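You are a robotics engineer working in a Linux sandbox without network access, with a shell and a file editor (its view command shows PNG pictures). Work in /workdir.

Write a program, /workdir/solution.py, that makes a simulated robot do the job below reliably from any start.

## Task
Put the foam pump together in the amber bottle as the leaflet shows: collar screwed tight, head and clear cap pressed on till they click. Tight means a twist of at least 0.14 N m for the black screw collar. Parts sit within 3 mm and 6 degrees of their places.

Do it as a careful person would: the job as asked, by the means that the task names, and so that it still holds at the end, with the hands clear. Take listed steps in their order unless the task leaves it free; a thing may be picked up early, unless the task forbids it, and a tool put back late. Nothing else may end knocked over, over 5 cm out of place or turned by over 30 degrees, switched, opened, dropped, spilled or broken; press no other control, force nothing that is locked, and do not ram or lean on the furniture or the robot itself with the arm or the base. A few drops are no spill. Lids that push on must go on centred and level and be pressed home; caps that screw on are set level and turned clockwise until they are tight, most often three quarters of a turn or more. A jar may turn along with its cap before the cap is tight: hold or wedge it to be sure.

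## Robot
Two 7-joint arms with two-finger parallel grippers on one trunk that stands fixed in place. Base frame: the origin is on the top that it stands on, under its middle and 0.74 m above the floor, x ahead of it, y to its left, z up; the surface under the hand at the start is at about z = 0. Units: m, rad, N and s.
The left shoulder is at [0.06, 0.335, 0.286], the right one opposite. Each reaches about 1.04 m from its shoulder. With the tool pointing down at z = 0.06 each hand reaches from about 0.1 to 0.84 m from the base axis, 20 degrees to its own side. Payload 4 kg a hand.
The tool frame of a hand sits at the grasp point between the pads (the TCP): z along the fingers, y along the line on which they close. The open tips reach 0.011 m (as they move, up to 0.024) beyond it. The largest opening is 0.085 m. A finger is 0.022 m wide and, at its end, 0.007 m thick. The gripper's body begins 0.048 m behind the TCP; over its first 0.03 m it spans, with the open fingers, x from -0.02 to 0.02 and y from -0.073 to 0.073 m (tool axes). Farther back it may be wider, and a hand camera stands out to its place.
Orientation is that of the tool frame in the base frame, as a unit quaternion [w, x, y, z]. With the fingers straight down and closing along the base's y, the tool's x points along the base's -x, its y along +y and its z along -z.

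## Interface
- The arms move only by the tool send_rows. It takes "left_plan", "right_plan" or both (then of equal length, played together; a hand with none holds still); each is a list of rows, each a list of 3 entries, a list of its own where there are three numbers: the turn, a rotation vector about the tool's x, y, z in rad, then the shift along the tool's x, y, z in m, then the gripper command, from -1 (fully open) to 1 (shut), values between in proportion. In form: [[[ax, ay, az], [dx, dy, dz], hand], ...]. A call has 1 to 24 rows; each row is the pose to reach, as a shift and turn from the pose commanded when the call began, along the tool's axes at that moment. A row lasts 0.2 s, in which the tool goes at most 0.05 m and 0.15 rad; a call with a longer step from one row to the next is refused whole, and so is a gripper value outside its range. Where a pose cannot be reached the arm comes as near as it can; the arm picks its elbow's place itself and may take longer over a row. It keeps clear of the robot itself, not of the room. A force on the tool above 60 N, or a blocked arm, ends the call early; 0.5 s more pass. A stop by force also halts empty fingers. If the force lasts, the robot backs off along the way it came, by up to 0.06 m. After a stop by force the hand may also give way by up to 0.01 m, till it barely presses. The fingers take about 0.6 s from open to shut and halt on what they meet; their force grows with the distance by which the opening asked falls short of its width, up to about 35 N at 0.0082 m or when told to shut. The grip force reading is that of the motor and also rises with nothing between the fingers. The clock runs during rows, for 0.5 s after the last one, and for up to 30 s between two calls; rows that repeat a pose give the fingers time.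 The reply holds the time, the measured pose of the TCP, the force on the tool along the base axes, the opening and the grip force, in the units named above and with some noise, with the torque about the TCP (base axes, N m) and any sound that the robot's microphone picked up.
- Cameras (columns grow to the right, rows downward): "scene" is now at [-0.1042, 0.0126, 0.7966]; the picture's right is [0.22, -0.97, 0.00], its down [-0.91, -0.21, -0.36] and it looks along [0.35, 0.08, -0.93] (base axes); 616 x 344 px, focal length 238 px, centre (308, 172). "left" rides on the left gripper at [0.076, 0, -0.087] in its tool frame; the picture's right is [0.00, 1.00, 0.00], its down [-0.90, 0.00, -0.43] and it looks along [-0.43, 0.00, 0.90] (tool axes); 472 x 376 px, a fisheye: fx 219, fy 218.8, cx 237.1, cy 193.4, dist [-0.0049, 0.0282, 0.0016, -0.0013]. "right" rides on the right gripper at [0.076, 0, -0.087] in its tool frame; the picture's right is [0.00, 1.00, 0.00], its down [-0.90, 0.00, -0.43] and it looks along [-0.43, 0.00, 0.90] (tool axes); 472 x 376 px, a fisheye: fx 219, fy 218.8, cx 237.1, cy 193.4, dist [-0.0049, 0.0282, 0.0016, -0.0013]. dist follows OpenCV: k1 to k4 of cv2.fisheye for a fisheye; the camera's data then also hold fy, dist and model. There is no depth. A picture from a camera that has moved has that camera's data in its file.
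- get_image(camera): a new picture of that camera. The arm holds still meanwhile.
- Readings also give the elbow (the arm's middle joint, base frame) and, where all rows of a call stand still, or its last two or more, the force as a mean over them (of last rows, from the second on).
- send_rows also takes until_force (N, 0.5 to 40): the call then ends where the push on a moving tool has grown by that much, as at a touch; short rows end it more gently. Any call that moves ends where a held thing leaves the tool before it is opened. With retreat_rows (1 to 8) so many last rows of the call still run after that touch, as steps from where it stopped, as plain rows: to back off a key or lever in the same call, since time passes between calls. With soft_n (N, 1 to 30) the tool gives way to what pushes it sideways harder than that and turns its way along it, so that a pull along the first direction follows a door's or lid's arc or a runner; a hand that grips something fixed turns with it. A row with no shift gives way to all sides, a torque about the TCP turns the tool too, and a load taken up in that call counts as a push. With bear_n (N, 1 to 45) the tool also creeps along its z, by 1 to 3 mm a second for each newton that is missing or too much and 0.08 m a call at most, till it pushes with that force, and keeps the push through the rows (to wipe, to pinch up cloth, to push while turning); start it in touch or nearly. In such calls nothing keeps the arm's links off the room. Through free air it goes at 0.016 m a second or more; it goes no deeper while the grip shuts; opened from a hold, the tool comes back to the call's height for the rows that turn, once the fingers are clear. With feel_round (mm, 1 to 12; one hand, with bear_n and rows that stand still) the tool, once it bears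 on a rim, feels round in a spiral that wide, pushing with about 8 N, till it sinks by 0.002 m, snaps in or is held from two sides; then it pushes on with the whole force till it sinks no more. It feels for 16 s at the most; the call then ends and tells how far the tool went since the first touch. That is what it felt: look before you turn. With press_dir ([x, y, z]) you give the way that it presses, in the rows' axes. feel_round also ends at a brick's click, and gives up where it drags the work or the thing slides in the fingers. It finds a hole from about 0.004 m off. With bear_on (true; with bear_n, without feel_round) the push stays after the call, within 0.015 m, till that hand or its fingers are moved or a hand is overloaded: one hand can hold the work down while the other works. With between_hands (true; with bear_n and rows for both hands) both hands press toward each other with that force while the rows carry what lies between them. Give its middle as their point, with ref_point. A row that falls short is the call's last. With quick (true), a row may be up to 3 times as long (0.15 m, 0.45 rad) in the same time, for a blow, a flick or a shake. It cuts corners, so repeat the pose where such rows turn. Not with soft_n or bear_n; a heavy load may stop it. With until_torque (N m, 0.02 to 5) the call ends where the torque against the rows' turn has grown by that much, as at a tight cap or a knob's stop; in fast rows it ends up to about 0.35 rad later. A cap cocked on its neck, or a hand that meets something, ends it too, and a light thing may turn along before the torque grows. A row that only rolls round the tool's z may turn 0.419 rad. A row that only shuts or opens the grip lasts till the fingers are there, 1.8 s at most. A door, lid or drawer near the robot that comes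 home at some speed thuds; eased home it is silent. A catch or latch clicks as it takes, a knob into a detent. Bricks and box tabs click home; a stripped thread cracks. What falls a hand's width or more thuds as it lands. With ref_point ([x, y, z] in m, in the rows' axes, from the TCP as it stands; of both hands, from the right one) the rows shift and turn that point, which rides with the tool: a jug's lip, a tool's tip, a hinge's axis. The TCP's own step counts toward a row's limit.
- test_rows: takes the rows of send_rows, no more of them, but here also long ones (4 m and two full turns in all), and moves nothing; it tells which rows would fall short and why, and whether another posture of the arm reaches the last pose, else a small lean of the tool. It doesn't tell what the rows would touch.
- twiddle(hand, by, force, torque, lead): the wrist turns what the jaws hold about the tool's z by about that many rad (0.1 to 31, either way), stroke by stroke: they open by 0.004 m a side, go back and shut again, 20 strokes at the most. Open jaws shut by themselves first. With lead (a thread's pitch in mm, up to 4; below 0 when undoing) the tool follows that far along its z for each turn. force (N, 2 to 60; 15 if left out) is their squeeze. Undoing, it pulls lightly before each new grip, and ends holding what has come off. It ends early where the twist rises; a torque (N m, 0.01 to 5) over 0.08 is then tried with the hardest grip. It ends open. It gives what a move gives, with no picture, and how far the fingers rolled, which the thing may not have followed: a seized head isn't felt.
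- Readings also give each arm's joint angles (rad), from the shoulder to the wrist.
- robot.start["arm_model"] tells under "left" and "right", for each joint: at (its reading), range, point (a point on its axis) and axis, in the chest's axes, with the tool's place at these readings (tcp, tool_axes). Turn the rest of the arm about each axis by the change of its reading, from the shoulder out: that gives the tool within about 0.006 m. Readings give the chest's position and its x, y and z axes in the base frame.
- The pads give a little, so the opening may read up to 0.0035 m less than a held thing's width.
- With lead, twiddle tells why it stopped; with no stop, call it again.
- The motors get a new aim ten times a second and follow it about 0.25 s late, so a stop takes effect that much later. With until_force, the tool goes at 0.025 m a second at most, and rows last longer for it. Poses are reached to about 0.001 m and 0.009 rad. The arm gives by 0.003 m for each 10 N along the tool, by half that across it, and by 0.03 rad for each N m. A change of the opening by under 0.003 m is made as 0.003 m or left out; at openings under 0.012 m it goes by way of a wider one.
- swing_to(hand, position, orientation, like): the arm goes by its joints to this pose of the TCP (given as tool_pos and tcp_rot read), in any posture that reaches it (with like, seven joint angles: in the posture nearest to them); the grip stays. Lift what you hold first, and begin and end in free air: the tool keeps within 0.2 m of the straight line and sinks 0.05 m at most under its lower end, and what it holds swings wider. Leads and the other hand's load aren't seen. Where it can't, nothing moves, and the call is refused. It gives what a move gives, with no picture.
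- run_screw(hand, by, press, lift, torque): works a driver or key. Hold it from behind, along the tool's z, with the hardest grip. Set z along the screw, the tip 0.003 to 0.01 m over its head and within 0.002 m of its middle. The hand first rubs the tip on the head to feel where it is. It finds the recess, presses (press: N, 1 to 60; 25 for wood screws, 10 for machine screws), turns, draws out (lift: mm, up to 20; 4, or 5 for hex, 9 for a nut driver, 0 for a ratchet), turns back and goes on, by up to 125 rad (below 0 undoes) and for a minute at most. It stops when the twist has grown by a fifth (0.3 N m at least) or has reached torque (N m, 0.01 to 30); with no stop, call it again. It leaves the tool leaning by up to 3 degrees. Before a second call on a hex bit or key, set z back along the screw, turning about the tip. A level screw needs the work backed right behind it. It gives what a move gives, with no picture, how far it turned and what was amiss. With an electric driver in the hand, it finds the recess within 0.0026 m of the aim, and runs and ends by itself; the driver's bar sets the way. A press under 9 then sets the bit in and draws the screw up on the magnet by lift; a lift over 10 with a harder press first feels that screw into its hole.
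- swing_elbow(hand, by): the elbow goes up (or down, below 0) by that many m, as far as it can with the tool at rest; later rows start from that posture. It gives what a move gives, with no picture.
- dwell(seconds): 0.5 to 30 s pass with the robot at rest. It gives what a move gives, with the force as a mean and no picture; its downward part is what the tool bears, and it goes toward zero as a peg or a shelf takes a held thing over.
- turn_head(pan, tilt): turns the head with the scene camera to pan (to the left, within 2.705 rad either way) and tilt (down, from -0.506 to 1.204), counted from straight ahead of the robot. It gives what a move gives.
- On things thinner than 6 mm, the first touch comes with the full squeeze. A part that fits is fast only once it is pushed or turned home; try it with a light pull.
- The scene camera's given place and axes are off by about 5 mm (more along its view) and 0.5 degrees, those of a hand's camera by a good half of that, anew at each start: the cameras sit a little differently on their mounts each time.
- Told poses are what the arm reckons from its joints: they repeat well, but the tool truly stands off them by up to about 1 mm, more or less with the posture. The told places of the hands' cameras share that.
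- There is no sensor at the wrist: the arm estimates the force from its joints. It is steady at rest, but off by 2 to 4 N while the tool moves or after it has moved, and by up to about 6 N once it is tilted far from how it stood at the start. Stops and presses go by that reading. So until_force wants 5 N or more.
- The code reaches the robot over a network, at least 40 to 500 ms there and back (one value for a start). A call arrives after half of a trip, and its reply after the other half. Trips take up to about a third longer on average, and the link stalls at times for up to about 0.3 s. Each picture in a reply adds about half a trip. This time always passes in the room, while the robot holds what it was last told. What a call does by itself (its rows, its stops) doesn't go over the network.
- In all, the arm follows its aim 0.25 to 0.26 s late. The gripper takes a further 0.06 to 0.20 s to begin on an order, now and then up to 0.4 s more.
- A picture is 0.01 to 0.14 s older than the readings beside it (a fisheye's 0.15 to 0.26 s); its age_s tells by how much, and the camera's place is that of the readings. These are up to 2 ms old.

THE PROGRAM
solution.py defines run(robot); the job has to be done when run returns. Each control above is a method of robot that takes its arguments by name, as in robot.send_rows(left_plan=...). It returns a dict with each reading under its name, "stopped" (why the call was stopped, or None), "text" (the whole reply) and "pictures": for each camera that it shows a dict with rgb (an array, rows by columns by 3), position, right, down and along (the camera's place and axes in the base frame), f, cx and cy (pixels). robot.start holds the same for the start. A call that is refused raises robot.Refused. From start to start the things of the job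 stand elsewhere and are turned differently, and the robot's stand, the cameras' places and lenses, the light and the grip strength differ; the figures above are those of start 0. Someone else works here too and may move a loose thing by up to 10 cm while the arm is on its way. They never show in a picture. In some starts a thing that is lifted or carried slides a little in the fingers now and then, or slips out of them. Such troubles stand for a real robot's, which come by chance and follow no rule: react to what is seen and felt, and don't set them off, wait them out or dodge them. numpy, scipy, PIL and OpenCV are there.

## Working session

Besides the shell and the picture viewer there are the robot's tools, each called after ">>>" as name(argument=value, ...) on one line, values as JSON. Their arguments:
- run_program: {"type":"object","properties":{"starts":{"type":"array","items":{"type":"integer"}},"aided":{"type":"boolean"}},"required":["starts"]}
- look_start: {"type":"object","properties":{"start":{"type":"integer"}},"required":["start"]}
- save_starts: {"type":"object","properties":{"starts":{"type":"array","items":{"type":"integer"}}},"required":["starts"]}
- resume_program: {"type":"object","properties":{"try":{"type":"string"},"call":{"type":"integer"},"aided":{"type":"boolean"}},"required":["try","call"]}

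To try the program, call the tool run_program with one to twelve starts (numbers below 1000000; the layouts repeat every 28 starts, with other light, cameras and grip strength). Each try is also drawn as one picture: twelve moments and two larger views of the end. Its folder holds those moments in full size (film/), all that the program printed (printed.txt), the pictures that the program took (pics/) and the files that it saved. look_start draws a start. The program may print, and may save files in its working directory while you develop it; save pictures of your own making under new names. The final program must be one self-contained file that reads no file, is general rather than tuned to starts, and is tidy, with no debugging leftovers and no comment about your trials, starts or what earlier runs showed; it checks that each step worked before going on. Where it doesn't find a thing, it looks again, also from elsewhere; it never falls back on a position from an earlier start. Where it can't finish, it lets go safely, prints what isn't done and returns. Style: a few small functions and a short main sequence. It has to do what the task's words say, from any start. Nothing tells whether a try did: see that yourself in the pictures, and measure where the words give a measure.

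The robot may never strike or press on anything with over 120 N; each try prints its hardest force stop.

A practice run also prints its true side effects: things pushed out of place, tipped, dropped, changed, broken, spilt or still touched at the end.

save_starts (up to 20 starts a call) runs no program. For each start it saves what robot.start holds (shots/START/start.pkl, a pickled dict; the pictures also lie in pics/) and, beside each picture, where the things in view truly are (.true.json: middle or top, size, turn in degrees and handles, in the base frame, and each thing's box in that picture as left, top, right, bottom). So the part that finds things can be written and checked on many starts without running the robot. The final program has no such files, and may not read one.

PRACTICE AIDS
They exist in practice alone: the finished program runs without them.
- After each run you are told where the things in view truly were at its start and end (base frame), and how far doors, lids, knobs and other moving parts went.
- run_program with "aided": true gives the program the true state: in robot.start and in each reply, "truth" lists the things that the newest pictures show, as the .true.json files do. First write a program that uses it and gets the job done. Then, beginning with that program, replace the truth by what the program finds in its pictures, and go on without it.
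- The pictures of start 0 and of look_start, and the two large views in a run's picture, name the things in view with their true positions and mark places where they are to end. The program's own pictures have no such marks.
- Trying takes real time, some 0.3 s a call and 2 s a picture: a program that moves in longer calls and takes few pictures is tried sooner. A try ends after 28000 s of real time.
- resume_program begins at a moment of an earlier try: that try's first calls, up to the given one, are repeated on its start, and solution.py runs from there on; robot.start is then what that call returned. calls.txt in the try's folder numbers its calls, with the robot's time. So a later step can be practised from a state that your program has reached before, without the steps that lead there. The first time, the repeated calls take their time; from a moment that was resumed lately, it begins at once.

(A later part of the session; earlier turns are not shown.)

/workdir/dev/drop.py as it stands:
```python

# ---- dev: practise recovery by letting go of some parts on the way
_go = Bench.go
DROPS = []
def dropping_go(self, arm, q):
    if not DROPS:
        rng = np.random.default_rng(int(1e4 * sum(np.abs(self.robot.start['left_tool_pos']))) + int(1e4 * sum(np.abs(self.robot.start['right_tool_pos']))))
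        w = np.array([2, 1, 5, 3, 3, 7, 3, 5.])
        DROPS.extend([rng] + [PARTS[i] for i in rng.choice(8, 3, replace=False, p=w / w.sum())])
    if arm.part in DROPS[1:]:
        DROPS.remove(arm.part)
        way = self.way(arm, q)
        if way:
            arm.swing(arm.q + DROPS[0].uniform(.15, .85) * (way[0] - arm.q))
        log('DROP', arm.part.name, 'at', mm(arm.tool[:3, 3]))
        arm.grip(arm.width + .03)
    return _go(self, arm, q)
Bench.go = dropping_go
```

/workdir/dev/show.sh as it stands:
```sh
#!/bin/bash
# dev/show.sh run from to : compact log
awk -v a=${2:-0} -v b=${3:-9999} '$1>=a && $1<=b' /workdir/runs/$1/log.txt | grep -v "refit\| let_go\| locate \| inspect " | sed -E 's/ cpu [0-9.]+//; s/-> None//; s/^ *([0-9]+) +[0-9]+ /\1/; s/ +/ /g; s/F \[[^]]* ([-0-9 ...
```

>>> run_program(starts=[47,53,61,63,55,60,56,57,58,62,65,66], aided=true)

```text
start 47: the program ran to its end; ended at 1817 s after 638 calls; force stops 0; side effects: none; picture: runs/072_start47/film.png
truly, at the start (base frame, m): amber bottle middle [0.197, 0.152, 0.057], turned -123.0 degrees; neck seal middle [0.112, 0.015, 0.026], turned -90.0 degrees; pump barrel middle [0.192, -0.195, 0.072], turned -90.0 degrees; pump spring middle [0.112, -0.055, 0.035], turned -90.0 degrees; teal piston middle [0.22, 0.098, 0.009], turned -4.0 degrees; yellow gauze insert middle [0.112, -0.125, 0.031], turned -90.0 degrees; black screw collar middle [0.192, -0.055, 0.028], turned -90.0 degrees; white pump head middle [0.057, -0.156, 0.011], turned -177.0 degrees; clear dust cap middle [0.192, -0.125, 0.036], turned -90.0 degrees; leaflet middle [0.435, 0.272, 0.133], turned -89.0 degrees
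truly, at the end (base frame, m): amber bottle middle [0.195, 0.151, 0.057], turned -122.0 degrees; teal piston middle [0.194, 0.151, 0.134], turned 38.0 degrees; black screw collar middle [0.195, 0.151, 0.119], turned -157.0 degrees; white pump head middle [0.192, 0.153, 0.161], turned -126.0 degrees; clear dust cap middle [0.195, 0.151, 0.156], turned -103.0 degrees
pump barrel: it slipped out of the fingers
pump barrel: the pump barrel is nowhere to be seen
teal piston: it slipped out of the fingers
yellow gauze insert: it slipped out of the fingers
The pump is put together.
calls 638 t 1816.5 cpu 259

start 53: the program ran to its end; ended at 457 s after 148 calls; force stops 0; side effects: none; picture: runs/072_start53/film.png
truly, at the start (base frame, m): amber bottle middle [0.159, 0.174, 0.057], turned -82.0 degrees; neck seal middle [0.112, 0.015, 0.026], turned -90.0 degrees; pump barrel middle [0.111, -0.175, 0.019], turned 127.0 degrees; pump spring middle [0.112, -0.055, 0.035], turned -90.0 degrees; teal piston middle [0.226, 0.008, 0.035], turned -109.0 degrees; yellow gauze insert middle [0.112, -0.125, 0.031], turned -90.0 degrees; black screw collar middle [0.192, -0.055, 0.028], turned -90.0 degrees; white pump head middle [0.178, 0.075, 0.011], turned 4.0 degrees; clear dust cap middle [0.192, -0.125, 0.036], turned -90.0 degrees; leaflet middle [0.418, 0.169, 0.133], turned -81.0 degrees; pump drying board middle [0.152, -0.09, 0.047], turned -90.0 degrees
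truly, at the end (base frame, m): amber bottle middle [0.159, 0.174, 0.057], turned -82.0 degrees; neck seal middle [0.226, 0.076, 0.005], turned -40.0 degrees; pump barrel middle [0.111, -0.175, 0.019], turned 127.0 degrees; pump spring middle [0.112, -0.055, 0.035], turned -90.0 degrees; teal piston middle [0.226, 0.008, 0.035], turned -109.0 degrees; yellow gauze insert middle [0.112, -0.125, 0.031], turned -90.0 degrees; black screw collar middle [0.192, -0.055, 0.028], turned -90.0 degrees; white pump head middle [0.181, 0.074, 0.011], turned -3.0 degrees; clear dust cap middle [0.192, -0.125, 0.036], turned -90.0 degrees
neck seal: it slipped out of the fingers
neck seal: neither hand can get at it
neck seal: neither hand can get at it
neck seal: neither hand can get at it
neck seal: neither hand can get at it
neck seal: neither hand can get at it
neck seal: the fingers did not get hold of it
neck seal: neither hand can get at it
gave up on the neck seal
Not done: neck seal, pump barrel, pump spring, teal piston, black screw collar, yellow gauze insert, white pump head, clear dust cap
calls 148 t 456.4 cpu 108

start 61: the program ran to its end; ended at 1710 s after 635 calls; force stops 0; side effects: none; picture: runs/072_start61/film.png
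truly, at the start (base frame, m): amber bottle middle [0.166, -0.217, 0.057], turned -41.0 degrees; neck seal middle [0.193, -0.338, 0.026], turned -49.0 degrees; pump barrel middle [0.391, -0.444, 0.072], turned -49.0 degrees; pump spring middle [0.239, -0.39, 0.035], turned -49.0 degrees; teal piston middle [0.211, -0.232, 0.009], turned 21.0 degrees; yellow gauze insert middle [0.284, -0.443, 0.031], turned -49.0 degrees; black screw collar middle [0.329, -0.306, 0.025], turned 82.0 degrees; white pump head middle [0.258, -0.421, 0.02], turned -122.0 degrees; clear dust cap middle [0.345, -0.391, 0.036], turned -49.0 degrees; leaflet middle [0.299, 0.044, 0.133], turned -49.0 degrees; pump drying board middle [0.292, -0.391, 0.047], turned -49.0 degrees
truly, at the end (base frame, m): amber bottle middle [0.166, -0.217, 0.057], turned -41.0 degrees; black screw collar middle [0.166, -0.217, 0.119], turned 131.0 degrees; white pump head middle [0.164, -0.219, 0.161], turned -39.0 degrees; clear dust cap middle [0.166, -0.217, 0.156], turned -178.0 degrees; leaflet middle [0.299, 0.044, 0.133], turned -49.0 degrees
teal piston: it slipped out of the fingers
yellow gauze insert: it slipped out of the fingers
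yellow gauze insert: it slipped out of the fingers
yellow gauze insert: it slipped out of the fingers
yellow gauze insert: it slipped out of the fingers
yellow gauze insert: it slipped out of the fingers
yellow gauze insert: it slipped out of the fingers
clear dust cap: it slipped out of the fingers
The pump is put together.
calls 635 t 1710.0 cpu 206

start 63: the program ran to its end; ended at 1506 s after 635 calls; force stops 0; side effects: none; picture: runs/072_start63/film.png
truly, at the start (base frame, m): amber bottle middle [0.193, 0.109, 0.057], turned -86.0 degrees; neck seal middle [0.112, 0.015, 0.026], turned -90.0 degrees; pump barrel middle [0.157, -0.206, 0.018], turned 166.0 degrees; pump spring middle [0.112, -0.055, 0.035], turned -90.0 degrees; teal piston middle [0.192, 0.015, 0.035], turned -90.0 degrees; yellow gauze insert middle [0.112, -0.125, 0.031], turned -90.0 degrees; black screw collar middle [0.192, -0.055, 0.028], turned -90.0 degrees; white pump head middle [0.029, -0.195, 0.011], turned 61.0 degrees; clear dust cap middle [0.242, -0.17, 0.032], turned 26.0 degrees; leaflet middle [0.405, 0.285, 0.133], turned -97.0 degrees
truly, at the end (base frame, m): amber bottle middle [0.195, 0.109, 0.057], turned -84.0 degrees; teal piston middle [0.195, 0.109, 0.134], turned -85.0 degrees; black screw collar middle [0.195, 0.109, 0.119], turned -121.0 degrees; white pump head middle [0.197, 0.112, 0.161], turned 154.0 degrees; clear dust cap middle [0.195, 0.109, 0.156], turned -138.0 degrees; leaflet middle [0.405, 0.285, 0.133], turned -97.0 degrees
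teal piston: it slipped out of the fingers
yellow gauze insert: it slipped out of the fingers
clear dust cap: it slipped out of the fingers
clear dust cap: it does not go in
The pump is put together.
calls 635 t 1505.8 cpu 186

start 55: the program ran to its end; ended at 1888 s after 663 calls; force stops 0; side effects: none; picture: runs/072_start55/film.png
truly, at the start (base frame, m): amber bottle middle [0.165, 0.143, 0.057], turned -73.0 degrees; neck seal middle [0.112, 0.015, 0.026], turned -90.0 degrees; pump barrel middle [0.192, -0.195, 0.072], turned -90.0 degrees; pump spring middle [0.112, -0.055, 0.035], turned -90.0 degrees; teal piston middle [0.249, 0.086, 0.009], turned 171.0 degrees; yellow gauze insert middle [0.112, -0.125, 0.031], turned -90.0 degrees; black screw collar middle [0.192, -0.055, 0.028], turned -90.0 degrees; white pump head middle [0.106, -0.225, 0.02], turned 128.0 degrees; clear dust cap middle [0.192, -0.125, 0.036], turned -90.0 degrees; leaflet middle [0.415, 0.183, 0.133], turned -86.0 degrees
truly, at the end (base frame, m): amber bottle middle [0.165, 0.143, 0.057], turned -73.0 degrees; neck seal middle [0.164, 0.143, 0.112], turned -103.0 degrees; pump barrel middle [0.163, 0.143, 0.069], turned 107.0 degrees; pump spring middle [0.406, -0.005, 0.008], turned 0.0 degrees; teal piston middle [0.249, 0.086, 0.009], turned 171.0 degrees; yellow gauze insert middle [0.112, -0.125, 0.031], turned -90.0 degrees; black screw collar middle [0.192, -0.055, 0.028], turned -90.0 degrees; white pump head middle [0.106, -0.225, 0.02], turned 127.0 degrees; clear dust cap middle [0.192, -0.125, 0.036], turned -90.0 degrees
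pump barrel: it slipped out of the fingers
pump spring: it slipped out of the fingers
pump spring: it slipped out of the fingers
pump spring: neither hand can get at it
pump spring: neither hand can get at it
pump spring: the pump spring is no longer where it was
pump spring: neither hand can get at it
pump spring: the pump spring is nowhere to be seen
pump spring: the pump spring is nowhere to be seen
gave up on the pump spring
Not done: pump spring, teal piston, black screw collar, yellow gauze insert, white pump head, clear dust cap
calls 663 t 1888.4 cpu 281

start 60: the program ran to its end; ended at 1777 s after 612 calls; force stops 0; side effects: none; picture: runs/072_start60/film.png
truly, at the start (base frame, m): amber bottle middle [0.176, -0.236, 0.057], turned -37.0 degrees; neck seal middle [0.196, -0.348, 0.026], turned -44.0 degrees; pump barrel middle [0.472, -0.42, 0.012], turned -11.0 degrees; pump spring middle [0.247, -0.396, 0.035], turned -44.0 degrees; teal piston middle [0.342, -0.469, 0.035], turned -26.0 degrees; yellow gauze insert middle [0.297, -0.444, 0.031], turned -44.0 degrees; black screw collar middle [0.302, -0.338, 0.028], turned -44.0 degrees; white pump head middle [0.385, -0.558, 0.015], turned -38.0 degrees; clear dust cap middle [0.353, -0.386, 0.036], turned -44.0 degrees; leaflet middle [0.205, 0.073, 0.133], turned -40.0 degrees; pump drying board middle [0.3, -0.391, 0.047], turned -44.0 degrees
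truly, at the end (base frame, m): amber bottle middle [0.17, -0.234, 0.057], turned -36.0 degrees; black screw collar middle [0.17, -0.234, 0.119], turned -99.0 degrees; white pump head middle [0.168, -0.236, 0.161], turned -43.0 degrees; clear dust cap middle [0.17, -0.234, 0.156], turned -128.0 degrees; leaflet middle [0.205, 0.073, 0.133], turned -40.0 degrees
pump barrel: it slipped out of the fingers
pump spring: it slipped out of the fingers
pump spring: neither hand can get at it
pump spring: neither hand can get at it
pump spring: neither hand can get at it
black screw collar: it slipped out of the fingers
yellow gauze insert: it slipped out of the fingers
clear dust cap: the hand can't bring it to the bottle
clear dust cap: the hand can't bring it to the bottle
The pump is put together.
calls 612 t 1777.0 cpu 247

start 56: the program ran to its end; ended at 1456 s after 534 calls; force stops 0; side effects: none; picture: runs/072_start56/film.png
truly, at the start (base frame, m): amber bottle middle [0.168, 0.183, 0.057], turned -71.0 degrees; neck seal middle [0.112, 0.015, 0.026], turned -90.0 degrees; pump barrel middle [0.208, -0.236, 0.016], turned -108.0 degrees; pump spring middle [0.112, -0.055, 0.035], turned -90.0 degrees; teal piston middle [0.208, 0.049, 0.035], turned 17.0 degrees; yellow gauze insert middle [0.112, -0.125, 0.031], turned -90.0 degrees; black screw collar middle [0.192, -0.055, 0.028], turned -90.0 degrees; white pump head middle [0.114, -0.261, 0.015], turned -71.0 degrees; clear dust cap middle [0.192, -0.125, 0.036], turned -90.0 degrees; leaflet middle [0.405, 0.17, 0.133], turned -99.0 degrees; pump drying board middle [0.152, -0.09, 0.047], turned -90.0 degrees
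truly, at the end (base frame, m): amber bottle middle [0.164, 0.182, 0.057], turned -74.0 degrees; teal piston middle [0.163, 0.182, 0.134], turned -18.0 degrees; black screw collar middle [0.164, 0.182, 0.12], turned 17.0 degrees; white pump head middle [0.16, 0.184, 0.161], turned -116.0 degrees; clear dust cap middle [0.164, 0.182, 0.156], turned -57.0 degrees
black screw collar: it slipped out of the fingers
yellow gauze insert: it slipped out of the fingers
white pump head: it slipped out of the fingers
The pump is put together.
calls 534 t 1455.8 cpu 213

start 57: the program ran to its end; ended at 1525 s after 571 calls; force stops 0; side effects: none; picture: runs/072_start57/film.png
truly, at the start (base frame, m): amber bottle middle [0.172, 0.168, 0.057], turned -72.0 degrees; neck seal middle [0.112, 0.015, 0.026], turned -90.0 degrees; pump barrel middle [0.158, -0.274, 0.012], turned 54.0 degrees; pump spring middle [0.112, -0.055, 0.035], turned -90.0 degrees; teal piston middle [0.201, 0.041, 0.035], turned -84.0 degrees; yellow gauze insert middle [0.112, -0.125, 0.031], turned -90.0 degrees; black screw collar middle [0.192, -0.055, 0.028], turned -90.0 degrees; white pump head middle [0.122, -0.169, 0.02], turned -103.0 degrees; clear dust cap middle [0.192, -0.125, 0.036], turned -90.0 degrees; leaflet middle [0.445, 0.272, 0.133], turned -98.0 degrees; pump drying board middle [0.152, -0.09, 0.047], turned -90.0 degrees
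truly, at the end (base frame, m): amber bottle middle [0.172, 0.167, 0.057], turned -74.0 degrees; teal piston middle [0.172, 0.167, 0.134], turned -96.0 degrees; black screw collar middle [0.172, 0.167, 0.119], turned 49.0 degrees; white pump head middle [0.172, 0.17, 0.161], turned 173.0 degrees; clear dust cap middle [0.172, 0.167, 0.156], turned -106.0 degrees
pump spring: it slipped out of the fingers
pump spring: neither hand can get at it
pump spring: neither hand can get at it
pump spring: neither hand can get at it
pump spring: neither hand can get at it
black screw collar: it slipped out of the fingers
yellow gauze insert: it slipped out of the fingers
The pump is put together.
calls 571 t 1525.0 cpu 248

start 58: the program ran to its end; ended at 1831 s after 706 calls; force stops 0; side effects: pressed on fitting bench with the arm or base; picture: runs/072_start58/film.png
truly, at the start (base frame, m): amber bottle middle [0.141, 0.162, 0.057], turned -89.0 degrees; neck seal middle [0.111, 0.019, 0.026], turned -91.0 degrees; pump barrel middle [0.216, -0.225, 0.017], turned -55.0 degrees; pump spring middle [0.109, -0.051, 0.035], turned -91.0 degrees; teal piston middle [0.1, -0.085, 0.035], turned 138.0 degrees; yellow gauze insert middle [0.108, -0.121, 0.031], turned -91.0 degrees; black screw collar middle [0.215, 0.054, 0.024], turned 57.0 degrees; white pump head middle [0.099, -0.246, 0.011], turned -85.0 degrees; clear dust cap middle [0.239, -0.132, 0.032], turned 93.0 degrees; leaflet middle [0.423, 0.276, 0.133], turned -82.0 degrees; pump drying board middle [0.149, -0.087, 0.047], turned -91.0 degrees
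truly, at the end (base frame, m): amber bottle middle [0.159, 0.135, 0.057], turned -105.0 degrees; black screw collar middle [0.159, 0.135, 0.119], turned -19.0 degrees; white pump head middle [0.161, 0.138, 0.161], turned 149.0 degrees; clear dust cap middle [0.159, 0.135, 0.156], turned 141.0 degrees; leaflet middle [0.423, 0.276, 0.133], turned -82.0 degrees
pump spring: it slipped out of the fingers
black screw collar: it slipped out of the fingers
black screw collar: the amber bottle is no longer where it was
white pump head: it does not go in
clear dust cap: it slipped out of the fingers
The pump is put together.
calls 706 t 1830.7 cpu 202

start 62: the program ran to its end; ended at 1269 s after 486 calls; force stops 0; side effects: none; picture: runs/072_start62/film.png
truly, at the start (base frame, m): amber bottle middle [0.179, 0.177, 0.057], turned -114.0 degrees; neck seal middle [0.096, 0.006, 0.026], turned -85.0 degrees; pump barrel middle [0.152, -0.205, 0.019], turned -10.0 degrees; pump spring middle [0.103, -0.064, 0.035], turned -85.0 degrees; teal piston middle [0.208, 0.032, 0.035], turned 75.0 degrees; yellow gauze insert middle [0.109, -0.133, 0.031], turned -85.0 degrees; black screw collar middle [0.183, -0.056, 0.028], turned -85.0 degrees; white pump head middle [0.028, -0.206, 0.011], turned 15.0 degrees; clear dust cap middle [0.189, -0.126, 0.036], turned -85.0 degrees; leaflet middle [0.436, 0.196, 0.133], turned -76.0 degrees
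truly, at the end (base frame, m): amber bottle middle [0.179, 0.176, 0.057], turned -114.0 degrees; teal piston middle [0.179, 0.176, 0.134], turned 57.0 degrees; black screw collar middle [0.179, 0.176, 0.119], turned 170.0 degrees; white pump head middle [0.179, 0.179, 0.161], turned 177.0 degrees; clear dust cap middle [0.179, 0.176, 0.156], turned -34.0 degrees
black screw collar: it slipped out of the fingers
yellow gauze insert: it slipped out of the fingers
white pump head: it slipped out of the fingers
The pump is put together.
calls 486 t 1269.3 cpu 171

start 65: the program ran to its end; ended at 494 s after 126 calls; force stops 0; side effects: none; picture: runs/072_start65/film.png
truly, at the start (base frame, m): amber bottle middle [0.159, -0.229, 0.057], turned -50.0 degrees; neck seal middle [0.205, -0.357, 0.026], turned -39.0 degrees; pump barrel middle [0.489, -0.403, 0.012], turned -145.0 degrees; pump spring middle [0.259, -0.401, 0.035], turned -39.0 degrees; teal piston middle [0.245, -0.309, 0.035], turned -60.0 degrees; black screw collar middle [0.31, -0.339, 0.028], turned -39.0 degrees; white pump head middle [0.359, -0.511, 0.02], turned 125.0 degrees; clear dust cap middle [0.364, -0.383, 0.036], turned -39.0 degrees; pump drying board middle [0.312, -0.392, 0.047], turned -39.0 degrees; leaflet middle [0.319, -0.018, 0.133], turned -43.0 degrees
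truly, at the end (base frame, m): amber bottle middle [0.159, -0.229, 0.057], turned -50.0 degrees; neck seal middle [0.282, -0.32, 0.026], turned 5.0 degrees; pump barrel middle [0.489, -0.403, 0.012], turned -145.0 degrees; pump spring middle [0.259, -0.401, 0.035], turned -39.0 degrees; teal piston middle [0.245, -0.309, 0.035], turned -60.0 degrees; yellow gauze insert middle [0.314, -0.445, 0.031], turned -39.0 degrees; black screw collar middle [0.31, -0.339, 0.028], turned -39.0 degrees; white pump head middle [0.359, -0.511, 0.02], turned 125.0 degrees; clear dust cap middle [0.364, -0.383, 0.036], turned -39.0 degrees; leaflet middle [0.319, -0.018, 0.133], turned -43.0 degrees
neck seal: it slipped out of the fingers
neck seal: neither hand can get at it
neck seal: neither hand can get at it
neck seal: neither hand can get at it
neck seal: neither hand can get at it
neck seal: neither hand can get at it
neck seal: neither hand can get at it
neck seal: neither hand can get at it
gave up on the neck seal
Not done: neck seal, pump barrel, pump spring, teal piston, black screw collar, yellow gauze insert, white pump head, clear dust cap
calls 126 t 493.4 cpu 105

start 66: the program ran to its end; ended at 1992 s after 756 calls; force stops 0; side effects: none; picture: runs/072_start66/film.png
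truly, at the start (base frame, m): amber bottle middle [0.121, -0.206, 0.057], turned -51.0 degrees; neck seal middle [0.183, -0.351, 0.026], turned -47.0 degrees; pump barrel middle [0.385, -0.45, 0.072], turned -47.0 degrees; pump spring middle [0.231, -0.402, 0.035], turned -47.0 degrees; teal piston middle [0.241, -0.327, 0.035], turned -39.0 degrees; yellow gauze insert middle [0.278, -0.453, 0.031], turned -47.0 degrees; black screw collar middle [0.29, -0.348, 0.028], turned -47.0 degrees; white pump head middle [0.38, -0.539, 0.015], turned -23.0 degrees; clear dust cap middle [0.337, -0.399, 0.036], turned -47.0 degrees; leaflet middle [0.312, -0.025, 0.133], turned -39.0 degrees; pump drying board middle [0.284, -0.4, 0.047], turned -47.0 degrees
truly, at the end (base frame, m): amber bottle middle [0.121, -0.203, 0.057], turned -49.0 degrees; black screw collar middle [0.121, -0.203, 0.119], turned -96.0 degrees; white pump head middle [0.124, -0.2, 0.161], turned 142.0 degrees; clear dust cap middle [0.121, -0.203, 0.156], turned -16.0 degrees; leaflet middle [0.309, -0.011, 0.133], turned -37.0 degrees
black screw collar: it slipped out of the fingers
white pump head: it slipped out of the fingers
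white pump head: the right arm was stopped: stopped (right hand): the arm was blocked (hand on something outside); the commanded pose is now the measured one
white pump head: no free way for the right arm
clear dust cap: it slipped out of the fingers
clear dust cap: it does not go in
clear dust cap: the amber bottle is no longer where it was
The pump is put together.
calls 756 t 1991.6 cpu 358
```

```bash
cd /workdir; dev/show.sh 072_start53 35 150 | grep -v "grip " | head -50; echo; dev/show.sh 072_start65 35 150 | grep -v "grip "| head -30
```

```text
35 spot seal -> True q0.54/556 [-0.1 -0.4 -0.5] tilt 0/0
35 pick seal right w10.0 g4.4 tilt -0 vert 0 h 17 op 5
39 confirm seal -> q0.54/297 [-0.1 -0.3 -0.5] tilt 0/0
41 move right touch 6.0 True at [111.5 -0.0 54.2] short [-0.5 -0.1 -0.5] Fz -0.2 w [19.6]
42 move right touch 6.0 False at [112.3 1.0 50.0] short [0.3 0.9 7.3] Fz 0.4 w [19.6]
45 put right 
46 DROP neck seal at [187.9 48.5 141.3]
47 TROUBLE it slipped out of the fingers
47recover 
54 spot bottle -> True q0.48/842 [-0.1 0.2 -0.5] tilt 0/0
54add seal 
67 spot seal -> True q0.39/564 [38.1 9.2 -113.5] tilt 180/8
67 TROUBLE neither hand can get at it
67recover 
72 spot bottle -> True q0.41/881 [-0.3 0.8 -0.5] tilt 0/0
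72add seal 
77 spot seal -> True q0.46/554 [37.5 9.1 -113.5] tilt 180/8
77 TROUBLE neither hand can get at it
77recover 
82 spot bottle -> True q0.36/877 [-0.4 1.0 -0.5] tilt 0/0
82add seal 
87 spot seal -> True q0.45/605 [37.2 8.9 -113.5] tilt 180/8
87 TROUBLE neither hand can get at it
87recover 
92 spot bottle -> True q0.35/952 [-0.8 0.6 -0.5] tilt 0/0
92add seal 
97 spot seal -> True q0.51/664 [36.9 9.4 -113.5] tilt 180/8
97 TROUBLE neither hand can get at it
97recover 
102 spot bottle -> True q0.32/945 [-0.8 0.4 -0.5] tilt 0/0
102add seal 
107 spot seal -> True q0.43/594 [37.1 8.9 -113.5] tilt 180/8
107 TROUBLE neither hand can get at it
107recover 
112 spot bottle -> True q0.40/932 [-0.6 -0.1 -0.5] tilt 0/0
112add seal 
123 spot seal -> True q0.40/500 [37.6 9.7 -113.5] tilt 0/8
123 pick seal right w10.0 g4.0 tilt -0 vert 0 h 17 op 5
126 confirm seal -> q0.49/294 [35.8 9.9 -113.5] tilt 0/8
128 move right touch 6.0 True at [224.1 88.6 33.7] short [-0.0 -0.8 -0.0] Fz 0.4 w [19.6]
129 move right touch 6.0 True at [224.2 89.2 24.3] short [0.1 -0.2 2.6] Fz 4.7 w [19.6]
131 TRUTH moved seal [0.19, 0.065, 0.118] -> [0.226, 0.076, 0.005] tilt 180
131 TRUTH moved head [0.178, 0.075, 0.011] -> [0.181, 0.074, 0.011] tilt 90
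133 TROUBLE the fingers did not get hold of it
133recover 
138 spot bottle -> True q0.37/793 [0.2 0.6 -0.5] tilt 0/0
138add seal 
143 spot seal -> True q0.39/602 [-0.3 -0.3 -0.5] tilt 180/180
143 TROUBLE neither hand can get at it
143withdraw 

36 spot seal -> True q0.56/561 [-0.8 0.6 -0.5] tilt 0/0
36 pick seal left w10.0 g4.4 tilt -0 vert 0 h 17 op 5
42 confirm seal -> q0.55/283 [-1.3 -0.5 -0.5] tilt 0/0
44 move left touch 6.0 True at [217.9 -359.6 54.2] short [-0.2 0.1 -0.5] Fz 1.4 w [20.1]
45 move left touch 6.0 False at [218.1 -360.1 50.3] short [0.0 -0.4 7.6] Fz 1. w [20.4]
48 put left 
49 STOP swing_to stopped (left hand): the held thing left the tool; the commanded pose is now the measured one
49 SLID seal [12.2 20.9 166.8] up in tool [-0.137 -0.178 -0.974] tilt 65 w 0.0083 in swing_to
49 STOPPED swing left [-1.7 -1.257 -2.41 0.442 -0.688 1.546 -2.569] [-1.932 -0.892 -2.637 0.791 -0.637 1.478 -2.753] [[ 0.219 -0.36 0.091]
49 TROUBLE it slipped out of the fingers
49recover 
54 spot bottle -> True q0.39/786 [-0.6 0.5 -0.5] tilt 0/0
54add seal 
60 spot seal -> True q0.34/531 [-0.9 -0.1 0.2] tilt 65/65
60 TROUBLE neither hand can get at it
60recover 
65 spot bottle -> True q0.36/753 [-0.7 0.0 -0.5] tilt 0/0
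65add seal 
73 spot seal -> True q0.36/526 [-0.7 0.3 0.1] tilt 65/65
73 TROUBLE neither hand can get at it
73recover 
78 spot bottle -> True q0.39/862 [0.2 -0.2 -0.5] tilt 0/0
78add seal 
83 spot seal -> True q0.36/552 [-0.7 -0.5 0.5] tilt 65/65
83 TROUBLE neither hand can get at it
83recover 
89 spot bottle -> True q0.35/869 [0.5 0.1 -0.5] tilt 0/0
89add seal 
94 spot seal -> True q0.20/469 [29.5 37.0 -6.5] tilt 87/65
94 TROUBLE neither hand can get at it
```

```bash
cd /workdir && for r in runs/072_*; do grep -A14 " DROP" $r/log.txt | grep -E "DROP|TRUTH moved" | sed -E 's/^ *([0-9]+) +[0-9]+ +/\1 /' | awk -v r=${r#runs/072_} '/DROP/{if(l)print r, d, "|", l; d=$0; l=""} /TRUTH/{l=$0} END{print r, d, "|", l}' | sed -E 's/TRUTH moved//; s/\[[^]]*\] ->//' | cut -c1-150; done
```

```text
start47 77 DROP pump barrel at [227.8 -54.3 281.1] | 79  head  [0.054, -0.156, 0.011] tilt 90
start47 468 DROP yellow gauze insert at [102.7 -187.0 93.0] | 470  gauze  [0.039, -0.199, 0.005] tilt 90
start53 46 DROP neck seal at [187.9 48.5 141.3] | 
start55 80 DROP pump barrel at [203.9 -121.8 268.0] | 82  barrel  [0.242, -0.139, 0.016] tilt 86
start55 140 DROP pump spring at [144.6 -23.7 127.3] | 142  spring  [0.17, -0.021, 0.014] tilt 90
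start56 172 DROP black screw collar at [269.7 112.5 217.7] | 174  collar  [0.27, 0.405, 0.019] tilt 0
start56 305 DROP yellow gauze insert at [158.5 61.6 207.3] | 307  gauze  [0.146, 0.118, 0.005] tilt 90
start56 386 DROP white pump head at [186.6 -275.5 56.9] | 388  head  [0.194, -0.386, 0.015] tilt 180
start57 112 DROP pump spring at [100.5 111.2 209.1] | 114  spring  [0.101, 0.194, 0.005] tilt 90
start57 408 DROP yellow gauze insert at [150.1 -12.5 182.0] | 410  gauze  [0.153, -0.004, 0.014] tilt 90
start58 613 DROP clear dust cap at [249.9 -132.5 101.6] | 615  cap  [0.133, -0.209, 0.032] tilt 89
start60 288 DROP black screw collar at [313.2 -314.5 173.1] | 290  collar  [0.208, -0.193, 0.023] tilt 90
start60 401 DROP yellow gauze insert at [299.6 -400.0 127.2] | 
start61 152 DROP teal piston at [247.6 -231.1 125.8] | 154  piston  [0.249, -0.199, 0.01] tilt 96
start61 551 DROP clear dust cap at [329.3 -376.3 125.9] | 
start62 359 DROP white pump head at [165.2 -103.8 234.2] | 361  head  [0.152, -0.094, 0.021] tilt 68
start63 293 DROP yellow gauze insert at [138.3 -86.7 232.9] | 295  gauze  [0.083, -0.267, 0.005] tilt 90
start63 432 DROP clear dust cap at [335.1 -95.8 190.1] | 434  cap  [0.557, -0.103, 0.024] tilt 90
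start65  | 
start66 543 DROP clear dust cap at [392.4 -321.6 255.9] | 545  cap  [0.609, -0.199, 0.024] tilt 90
```

```bash
cd /workdir && dev/show.sh 072_start58 100 720 170 | grep -v "confirm\|spot_fitted\|watchers\|check_hold" | cut -c1-170 | head -150
```

```text
101 spot spring -> True q0.32/166 [-0.2 -0.6 -0.0] tilt 0/0
101 pick spring right w10.0 g1.0 tilt -0 vert 0 h 52 op 9
102 grip right [28.0] -> [28.6] gf 0.1 Fz -0.4
106 move right touch 6.0 True at [109.0 -52.2 75.7] short [-0.1 -0.3 0.2] Fz 1.5 w [28.6]
107 grip right [7.0] -> [9.5] gf 24.3 Fz 1.6
108 put right 
109 DROP pump spring at [140.9 -48.2 129.9]
110 SLID spring [-5.4 4.0 53.4] up in tool [ 0.068 -0.031 -0.997] tilt 2 w 0.0391 in send_rows
110 TROUBLE it slipped out of the fingers
110recover 
115 spot bottle -> True q0.34/1644 [1.0 -0.2 -0.5] tilt 0/0
119add spring 
124 spot spring -> True q0.40/228 [-0.5 -1.4 0.0] tilt 0/0
124 pick spring right w10.0 g1.0 tilt -0 vert 0 h 52 op 9
125 grip right [28.0] -> [28.6] gf 0.0 Fz 1.
129 move right touch 6.0 True at [140.6 -49.1 75.0] short [-0.1 0.2 -0.5] Fz 0.1 w [28.6]
130 grip right [7.0] -> [9.5] gf 23.4 Fz 0.4
131 put right 
135 refused swing_to it found no way there; nothing moved
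142 move right touch 6.0 True at [141.8 161.9 152.0] short [-0.1 0.5 1.5] Fz 1.7 w [9.5]
143 TRUTH moved spring [0.142, 0.162, 0.112] -> [0.142, 0.163, 0.092] tilt 0
143 grip right [28.0] -> [28.6] gf 0.1 Fz -0.2
152add piston 
157 spot piston -> True q0.41/450 [0.1 -0.9 0.0] tilt 0/0
157 pick piston right w13.5 g0.1 tilt -0 vert 0 h 38 op 9
158 grip right [31.5] -> [31.3] gf 0.1 Fz -0.2
162 move right touch 6.0 True at [100.5 -86.3 61.7] short [-0.1 -0.1 0.2] Fz 0.8 w [31.3]
163 grip right [10.5] -> [13.6] gf 17.1 Fz 1.
164 put right 
171 move right touch 6.0 True at [141.2 162.2 160.4] short [-0.5 -0.1 0.7] Fz 2.2 w [13.6]
172 grip right [31.5] -> [32.0] gf 0.1 Fz 1.
179add collar 
185 spot collar -> True q0.32/1164 [0.9 -0.4 0.0] tilt 15/16
185 pick collar right w46.7 g0.1 tilt -15 vert 0 h 22 op 9
186 grip right [64.7] -> [65.3] gf 0.0 Fz 0.6
190 move right touch 6.0 True at [215.8 54.1 38.2] short [-0.5 -0.1 -0.7] Fz 0.2 w [64.9]
191 grip right [39.7] -> [47.3] gf 21.7 Fz 2.3
192 put right 
193 DROP black screw collar at [164.2 33.2 103.8]
194 SLID collar [-20.5 1.9 63.0] up in tool [-0.108 -0.029 -0.994] tilt 0 w 0.0775 in send_rows
194 TROUBLE it slipped out of the fingers
194recover 
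199 spot bottle -> True q0.31/1682 [1.6 -0.1 -0.5] tilt 0/0
203add collar 
210 spot collar -> True q0.29/1102 [0.2 -0.7 -0.5] tilt 0/0
210 pick collar right w46.7 g0.1 tilt -0 vert 0 h 22 op 9
211 grip right [64.7] -> [65.3] gf 0.0 Fz 0.1
215 move right touch 6.0 True at [158.0 2.8 41.9] short [-0.3 -0.4 -0.6] Fz 0.6 w [65.3]
216 grip right [39.7] -> [46.2] gf 22.6 Fz 0.6
217 put right 
226 move right touch 6.0 True at [141.8 162.3 140.3] short [-0.1 0.1 0.4] Fz 2.2 w [46.2]
227 grip right [64.7] -> [64.3] gf 0.0 Fz 0.8
238 screw_tight 
239 grip left [85.0] -> [84.7] gf 0.0 Fz 1.5
252 move left touch 6.0 True at [133.8 162.5 44.8] short [0.0 -0.2 -0.2] Fz 4.6 w [84.7]
253 grip left [47.0] -> [55.8] gf 29.2 Fz 4.4
253 slide_bottle left 
254 TRUTH moved piston [0.141, 0.164, 0.134] -> [0.152, 0.137, 0.134] tilt 0
254 TRUTH moved collar [0.141, 0.164, 0.126] -> [0.152, 0.136, 0.126] tilt 0
254 move left touch 18.0 True at [145.2 136.4 45.0] short [-0.2 0.6 0.0] Fz 3.4 w [55.8]
254 twist_collar right 
255 grip right [70.0] -> [70.4] gf 0.0 Fz -1.2
260 move right touch 6.0 True at [152.8 135.8 137.5] short [0.2 0.2 -0.4] Fz 1. w [70.4]
261 TRUTH moved piston [0.152, 0.137, 0.134] -> [0.132, 0.136, 0.136] tilt 10
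261 STOP twiddle the grip shut on nothing
261 twiddle {'stopped': 'the grip shut on nothing', 't': 824.6, 'fingers rolled': 9.564, 'strokes': 5} [0.1713, 0.1317, 0.1381] | ['fingers rolled: 9.564', 'strokes: 5', 
262 grip right [70.0] -> [70.4] gf 0.1 Fz 1.2
263 twist_collar right 
264 grip right [70.0] -> [70.4] gf 0.1 Fz -0.1
266 TROUBLE the amber bottle is no longer where it was
267 TRUTH moved bottle [0.148, 0.136, 0.06] -> [0.158, 0.136, 0.057] tilt 0
267 TRUTH moved barrel [0.145, 0.136, 0.072] -> [0.157, 0.136, 0.069] tilt 0
267 TRUTH moved piston [0.134, 0.136, 0.136] -> [0.157, 0.136, 0.134] tilt 0
267 TRUTH moved collar [0.137, 0.136, 0.124] -> [0.157, 0.136, 0.122] tilt 0
267 grip left [85.0] -> [85.3] gf 0.0 Fz 2.5
268recover 
271 swing astray left [ 2.69 0.538 -0.185 2.213 -2.679 -1.155 -0.019] [ 2.279 -0.73 -0.646 1.929 -2.23 -1.425 0.736] got [ 2.555 -0.597 -0.658 1.923 -2.108 -1.667 0.576]
286 spot bottle -> True q0.24/1605 [0.2 0.1 -0.5] tilt 0/0
290add collar 
290 screw_tight 
291 grip right [85.0] -> [85.3] gf 0.1 Fz -1.
296 move right touch 6.0 True at [161.4 133.6 44.3] short [0.0 -0.2 -0.7] Fz 0.8 w [85.3]
297 grip right [47.0] -> [55.1] gf 29.0 Fz 0.8
297 slide_bottle right 
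298 move right touch 18.0 True at [161.4 133.5 44.5] short [0.0 -0.3 -0.5] Fz 0.9 w [55.1]
298 twist_collar left 
299 grip left [70.0] -> [70.0] gf 0.1 Fz 2.9
304 move left touch 6.0 True at [158.2 136.5 133.3] short [0.2 0.3 -0.0] Fz 2.6 w [70.0]
305 STOP twiddle the twist at the wrist rose to the torque asked for
305 twiddle {'stopped': 'the twist at the wrist rose to the torque asked for', 't': 961.0, 'fingers rolled': 3.997, 'strokes': 4} [0.1582, 0.1363, 0.1317] | ['fingers rol
306 grip left [70.0] -> [70.4] gf 0.1 Fz 2.4
309 slide_bottle right 
310 move right touch 18.0 True at [161.4 133.9 44.6] short [0.0 0.1 -0.4] Fz -0.1 w [54.4]
311 grip right [85.0] -> [84.7] gf 0.0 Fz -0.6
317add gauze 
325 spot gauze -> True q0.22/130 [0.4 -0.3 -0.0] tilt 0/0
325 pick gauze left w9.0 g0.5 tilt -0 vert 0 h 22 op 9
326 grip left [27.0] -> [27.2] gf 0.0 Fz 1.2
335 move left touch 6.0 True at [107.4 -120.5 57.4] short [-0.1 0.2 -0.1] Fz 0.7 w [27.2]
336 grip left [6.0] -> [9.2] gf 25.8 Fz 0.7
337 put left 
344 move left touch 6.0 False at [157.8 135.3 185.9] short [-0.1 -0.1 1.8] Fz 3.9 w [9.2]
345 grip left [27.0] -> [27.2] gf 0.0 Fz 3.4
352add head 
358 spot head -> True q0.27/433 [0.7 0.8 -0.4] tilt 90/90
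358 pick head left w30.0 g0.8 tilt 120 vert 36 h 15 op 9
359 grip left [48.0] -> [47.9] gf 0.0 Fz 2.
364 move left touch 6.0 True at [98.8 -234.2 30.9] short [-0.0 0.2 -0.2] Fz 2.9 w [47.9]
365 grip left [26.0] -> [29.6] gf 18.2 Fz 3.3
366 set_down left 
370 move left touch 6.0 False at [397.2 -80.1 40.2] short [0.2 0.0 9.9] Fz 1.1 w [29.9]
371 TRUTH moved head [0.398, -0.079, 0.016] -> [0.434, -0.021, 0.011] tilt 90
371 grip left [48.0] -> [48.3] gf 0.0 Fz 0.9
377 spot head -> True q0.28/364 [1.2 0.8 -0.4] tilt 90/90
377 pick head right w20.5 g1.1 tilt 90 vert 0 h 0 op 9
378 grip right [38.5] -> [39.1] gf 0.1 Fz -0.9
386 move right touch 6.0 True at [445.6 -32.1 27.8] short [0.1 0.4 -0.5] Fz 0.4 w [39.1]
387 grip right [17.5] -> [20.1] gf 17.0 Fz 0.8
388 put right 
390 refused swing_to it found no way there; nothing moved
391 SLID head [4.0 -0.1 9.5] up in tool [-0.909 0. -0.416] tilt 59 w 0.0197 in swing_to
401 move right touch 6.0 False at [171.3 125.1 158.5] short [0.1 -0.5 5.5] Fz -0.9 w [19.7]
405 STOP send_rows stopped in row 6 (right hand): the arm was blocked; the commanded pose is now the measured one
405 move right touch None False at [171.9 123.5 166.3] short [1.1 -2.5 5.8] Fz -1.6 w [19.7]
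406 STOP send_rows stopped in row 2 (right hand): the arm was blocked; the commanded pose is now the measured one
406 move right touch 6.0 False at [175.3 122.1 174.2] short [4.5 -3.9 30.0] Fz -1.6 w [19.7]
407 STOP send_rows stopped in row 2 (right hand): the arm was blocked (forearm on something outside); the commanded pose is now the measured one
407 move right touch None False at [179.5 120.3 181.9] short [8.7 -5.7 5.7] Fz 0.9 w [19.7]
408 STOP send_rows stopped in row 2 (right hand): the arm was blocked (forearm on something outside); the commanded pose is now the measured one
408 move right touch None False at [184.4 118.2 190.2] short [12.3 -7.8 14.0] Fz -0.3 w [19.7]
409 STOP send_rows stopped in row 4 (right hand): the arm was blocked (forearm on something outside); the commanded pose is now the measured one
409 move right touch 6.0 False at [186.9 117.1 193.8] short [14.8 -8.9 49.6] Fz 1.6 w [19.7]
410 STOP send_rows stopped in row 2 (right hand): the arm was blocked (forearm on something outside); the commanded pose is now the measured one
410 move right touch None False at [189.4 118.8 200.4] short [17.3 -7.2 4.6] Fz -1.1 w [19.7]
411 STOP send_rows stopped in row 2 (right hand): the arm was blocked; the commanded pose is now the measured one
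411 move right touch None False at [189.7 120.4 203.7] short [18.2 -6.7 7.9] Fz -1.5 w [19.7]
412 STOP send_rows stopped in row 5 (right hand): the arm was blocked (forearm on something outside); the commanded pose is now the measured one
412 move right touch 6.0 False at [189.4 118.3 205.3] short [17.9 -8.8 61.1] Fz -1.5 w [19.7]
413 STOP send_rows stopped in row 2 (right hand): the arm was blocked (forearm on something outside); the commanded pose is now the measured one
413 move right touch None False at [185.7 119.7 210.5] short [14.2 -7.4 3.2] Fz -2.5 w [19.7]
414 STOP send_rows stopped in row 1 (right hand): the arm was blocked (forearm on something outside); the commanded pose is now the measured one
414 move right touch None False at [183.8 123.0 211.5] short [13.6 -4.1 4.2] Fz -1.7 w [19.7]
415 STOP send_rows stopped in row 6 (right hand): the arm was blocked (forearm on something outside); the commanded pose is now the measured one
415 move right touch 6.0 False at [182.1 121.0 211.5] short [11.9 -6.1 67.3] Fz 1.3 w [19.7]
418 STOP send_rows stopped in row 4 (right hand): the arm was blocked (forearm on something outside); the commanded pose is now the measured one
418 move right touch 6.0 False at [167.3 123.7 215.1] short [-2.2 -2.3 70.9] Fz -0.8 w [19.7]
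421 STOP send_rows stopped in row 6 (right hand): the arm was blocked (forearm on something outside); the commanded pose is now the measured one
421 move right touch 6.0 False at [166.6 118.6 216.5] short [-3.6 -6.3 72.3] Fz -2.4 w [19.7]
422 move right touch None False at [166.6 118.5 217.8] short [-3.6 -6.4 -0.7] Fz -0.8 w [19.7]
424 STOP send_rows stopped in row 6 (right hand): the arm was blocked (forearm on something outside); the commanded pose is now the measured one
```

```bash
cd /workdir && cat dev/rep.py; dev/show.sh 072_start58 386 404 220; dev/show.sh 072_start58 440 500 170 | grep -v "STOP send\|move right" | head -30; ls runs/072_start58 runs/072_start58/film; ls runs/072_start58/pics | awk -F_ '$1>385 && $1<420'
```

```text
"""Replay of records: load(run) -> list of records; args(rec) rebuilds bench and views with the current sources."""
import sys, pickle, time, glob, os
exec(''.join(open(f).read() for f in sorted(glob.glob('/workdir/src/[a-z]_*.py'))) + open('/workdir/dev/aid.py').read())
np.set_printoptions(precision=3, suppress=True, linewidth=170)
SHORT = {t.name: k for k, t in dict(seal=SEAL, barrel=BARREL, spring=SPRING, piston=PISTON, collar=COLLAR, gauze=GAUZE, head=HEAD, cap=CAP, bottle=BOTTLE, board=BOARD, leaflet=LEAFLET).items()}
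class R: pass
def mm(v): return '[' + ' '.join('%.1f' % (1000 * x) for x in np.ravel(v)) + ']'
def grasp_of(d):
    b = d.get('band') or dict(low=0, width=d['width'])
    return Grasp(d['tool'], min((x for p in PARTS for x in p.bands), key=lambda x: abs(x.low - b['low']) + abs(x.width - b['width'])), d['opening'], d['cost'])
class Run:
    def __init__(s, name):
        s.dir = name if os.path.isdir(name) else glob.glob(f'/workdir/runs/{name}')[0]; s.name = os.path.basename(s.dir)
        d = pickle.load(open(s.dir + '/records.pkl', 'rb')); s.records, s.pics, s.start = d['records'], d['pics'], d['start']
    def pic(s, i): return dict(s.pics[i], rgb=cv2.imdecode(s.pics[i]['rgb'], 1))
    def bench(s, snap):
        r = R(); r.start = s.start; b = Bench(r)
        for k, v in snap.items():
            if k not in ('places', 'fitted', 'parking', 'arms'): setattr(b, k, v)
        b.places = {NAMES[k]: v for k, v in snap['places'].items()}; b.fitted = {NAMES[k]: v for k, v in snap['fitted'].items()}
        b.parking = {a: snap['parking'][a.side] for a in b.arms if a.side in snap['parking']}
        for a, d in zip(b.arms, snap['arms']):
            d = dict(d); a.chain.low, a.chain.high = d.pop('low'), d.pop('high'); vars(a).update(d)
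            a.shunned = list(getattr(a, 'shunned', [])); a.part = NAMES.get(a.part); a.grasp = a.grasp and grasp_of(a.grasp)
        return b
    def args(s, rec):
        box = []
        def un(a):
            k = a[0]
            if k == 'view':
                p = un(a[1]); side = a[3] if isinstance(a[3], (str, type(None))) else next((x.side for x in box[0].arms if np.allclose(x.camera_error, a[3])), None); v = View(p, a[2], side and box[0].arms[side == 'right']); v.rgb = p['rgb']; v.frame = a[4] if len(a) > 4 else v.frame; return v
            if k == 'pic': return s.pic(a[1])
            if k == 'thing': return NAMES[a[1]]
            if k == 'arm': return box[0].arms[a[1] == 'right']
            if k == 'bench': box.append(s.bench(a[1])); return box[0]
            if k == 'grasp': return grasp_of(a[1])
            if k == 'list': return [un(x) for x in a[1]]
            return a[1]
        return [un(a) for a in rec['args']]
    def of(s, fn, thing=None):
        return [r for r in s.records if r['fn'] == fn and (thing is None or subject(r) is thing)]
    def at(s, call, fn=None): return next(r for r in s.records if r['call'] == call and fn in (None, r['fn']))
def subject(rec):
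    for a in rec['args']:
        if a[0] == 'thing': return NAMES[a[1]]
    return next((NAMES[a['part']] for a in rec['args'][0][1]['arms'] if a['part']), None)
def off(thing, place, truth):
    t = truth.get(thing.name)
    if not t or place is None: return '?'
    mid = (place @ [0.0035 * (thing is HEAD), 0, thing.height / 2, 1])[:3]
    return mm(mid - t['centre']) + ' tilt %.0f/%d' % (np.degrees(np.arccos(np.clip(place[2, 2], -1, 1))), t['tilt'])
def overlay(view, items, centre=None, half=50, scale=3, rgb=None):
    rgb = view.rgb if rgb is None else rgb
    if centre is None: x0, y0, w, h = 0, 0, rgb.shape[1], rgb.shape[0]
    else: u = view.pixels(np.array([centre]))[0]; x0, y0, w, h = int(u[0]) - half, int(u[1]) - half, 2 * half, 2 * half
    im = cv2.warpAffine(np.ascontiguousarray(rgb[:, :, ::-1]), np.array([[scale, 0, -x0 * scale], [0, scale, -y0 * scale]], float), (int(w * scale), int(h * scale)), flags=cv2.INTER_CUBIC)
    im = (255 * (im / 255.) ** .8).astype(np.uint8)
    for k, (thing, place) in enumerate(items):
        pts = Match(thing, view, []).outline(place, 0.)[0]
        if not len(pts): continue
        a, b = np.split(view.pixels(pts, place), 2)
        for u in ((a + b) / 2 - [x0, y0]) * scale: cv2.circle(im, (int(u[0] * 16), int(u[1] * 16)), 10, [(0, 255, 0), (255, 0, 255), (0, 255, 255)][k % 3], -1, cv2.LINE_AA, 4)
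    return im
def sheet(ims, cols, out='/tmp/m.png'):
    ims = ims + [0 * ims[0]] * (-len(ims) % cols); cv2.imwrite(out, np.vstack([np.hstack(ims[k:k + cols]) for k in range(0, len(ims), cols)]))
def label(im, s): cv2.putText(im, s, (3, 13), 0, 0.45, (0, 255, 255), 1); return im
386 move right touch 6.0 True at [445.6 -32.1 27.8] short [0.1 0.4 -0.5] Fz 0.4 w [39.1]
387 grip right [17.5] -> [20.1] gf 17.0 Fz 0.8
388 put right 
390 refused swing_to it found no way there; nothing moved
391 SLID head [4.0 -0.1 9.5] up in tool [-0.909 0. -0.416] tilt 59 w 0.0197 in swing_to
397 watchers right -> 
399 check_hold right -> q0.04/411 [7.3 -5.6 2.7] tilt 0/34
399 confirm bottle -> q0.15/1706 [-0.5 -0.3 -0.5] tilt 0/0
401 move right touch 6.0 False at [171.3 125.1 158.5] short [0.1 -0.5 5.5] Fz -0.9 w [19.7]
404 check_hold right -> q0.24/376 [0.2 0.0 -1.2] tilt 33/33
404 confirm bottle -> q0.15/1657 [0.2 -0.1 -0.5] tilt 0/0
runs/072_start58:
calls.txt
film
film.png
log.txt
pics
printed.txt
records.pkl
solution.py

runs/072_start58/film:
00_0s.png
01_67s.png
02_172s.png
03_250s.png
04_384s.png
05_553s.png
06_869s.png
07_1074s.png
08_1298s.png
09_1424s.png
10_1625s.png
11_1831s.png
387_left.json
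387_left.png
389_left.json
389_left.png
391_left.json
391_left.png
394_left.json
394_left.png
395_scene.json
395_scene.png
399_left.json
399_left.png
411_left.json
411_left.png
413_left.json
413_left.png
414_scene.json
414_scene.png
```

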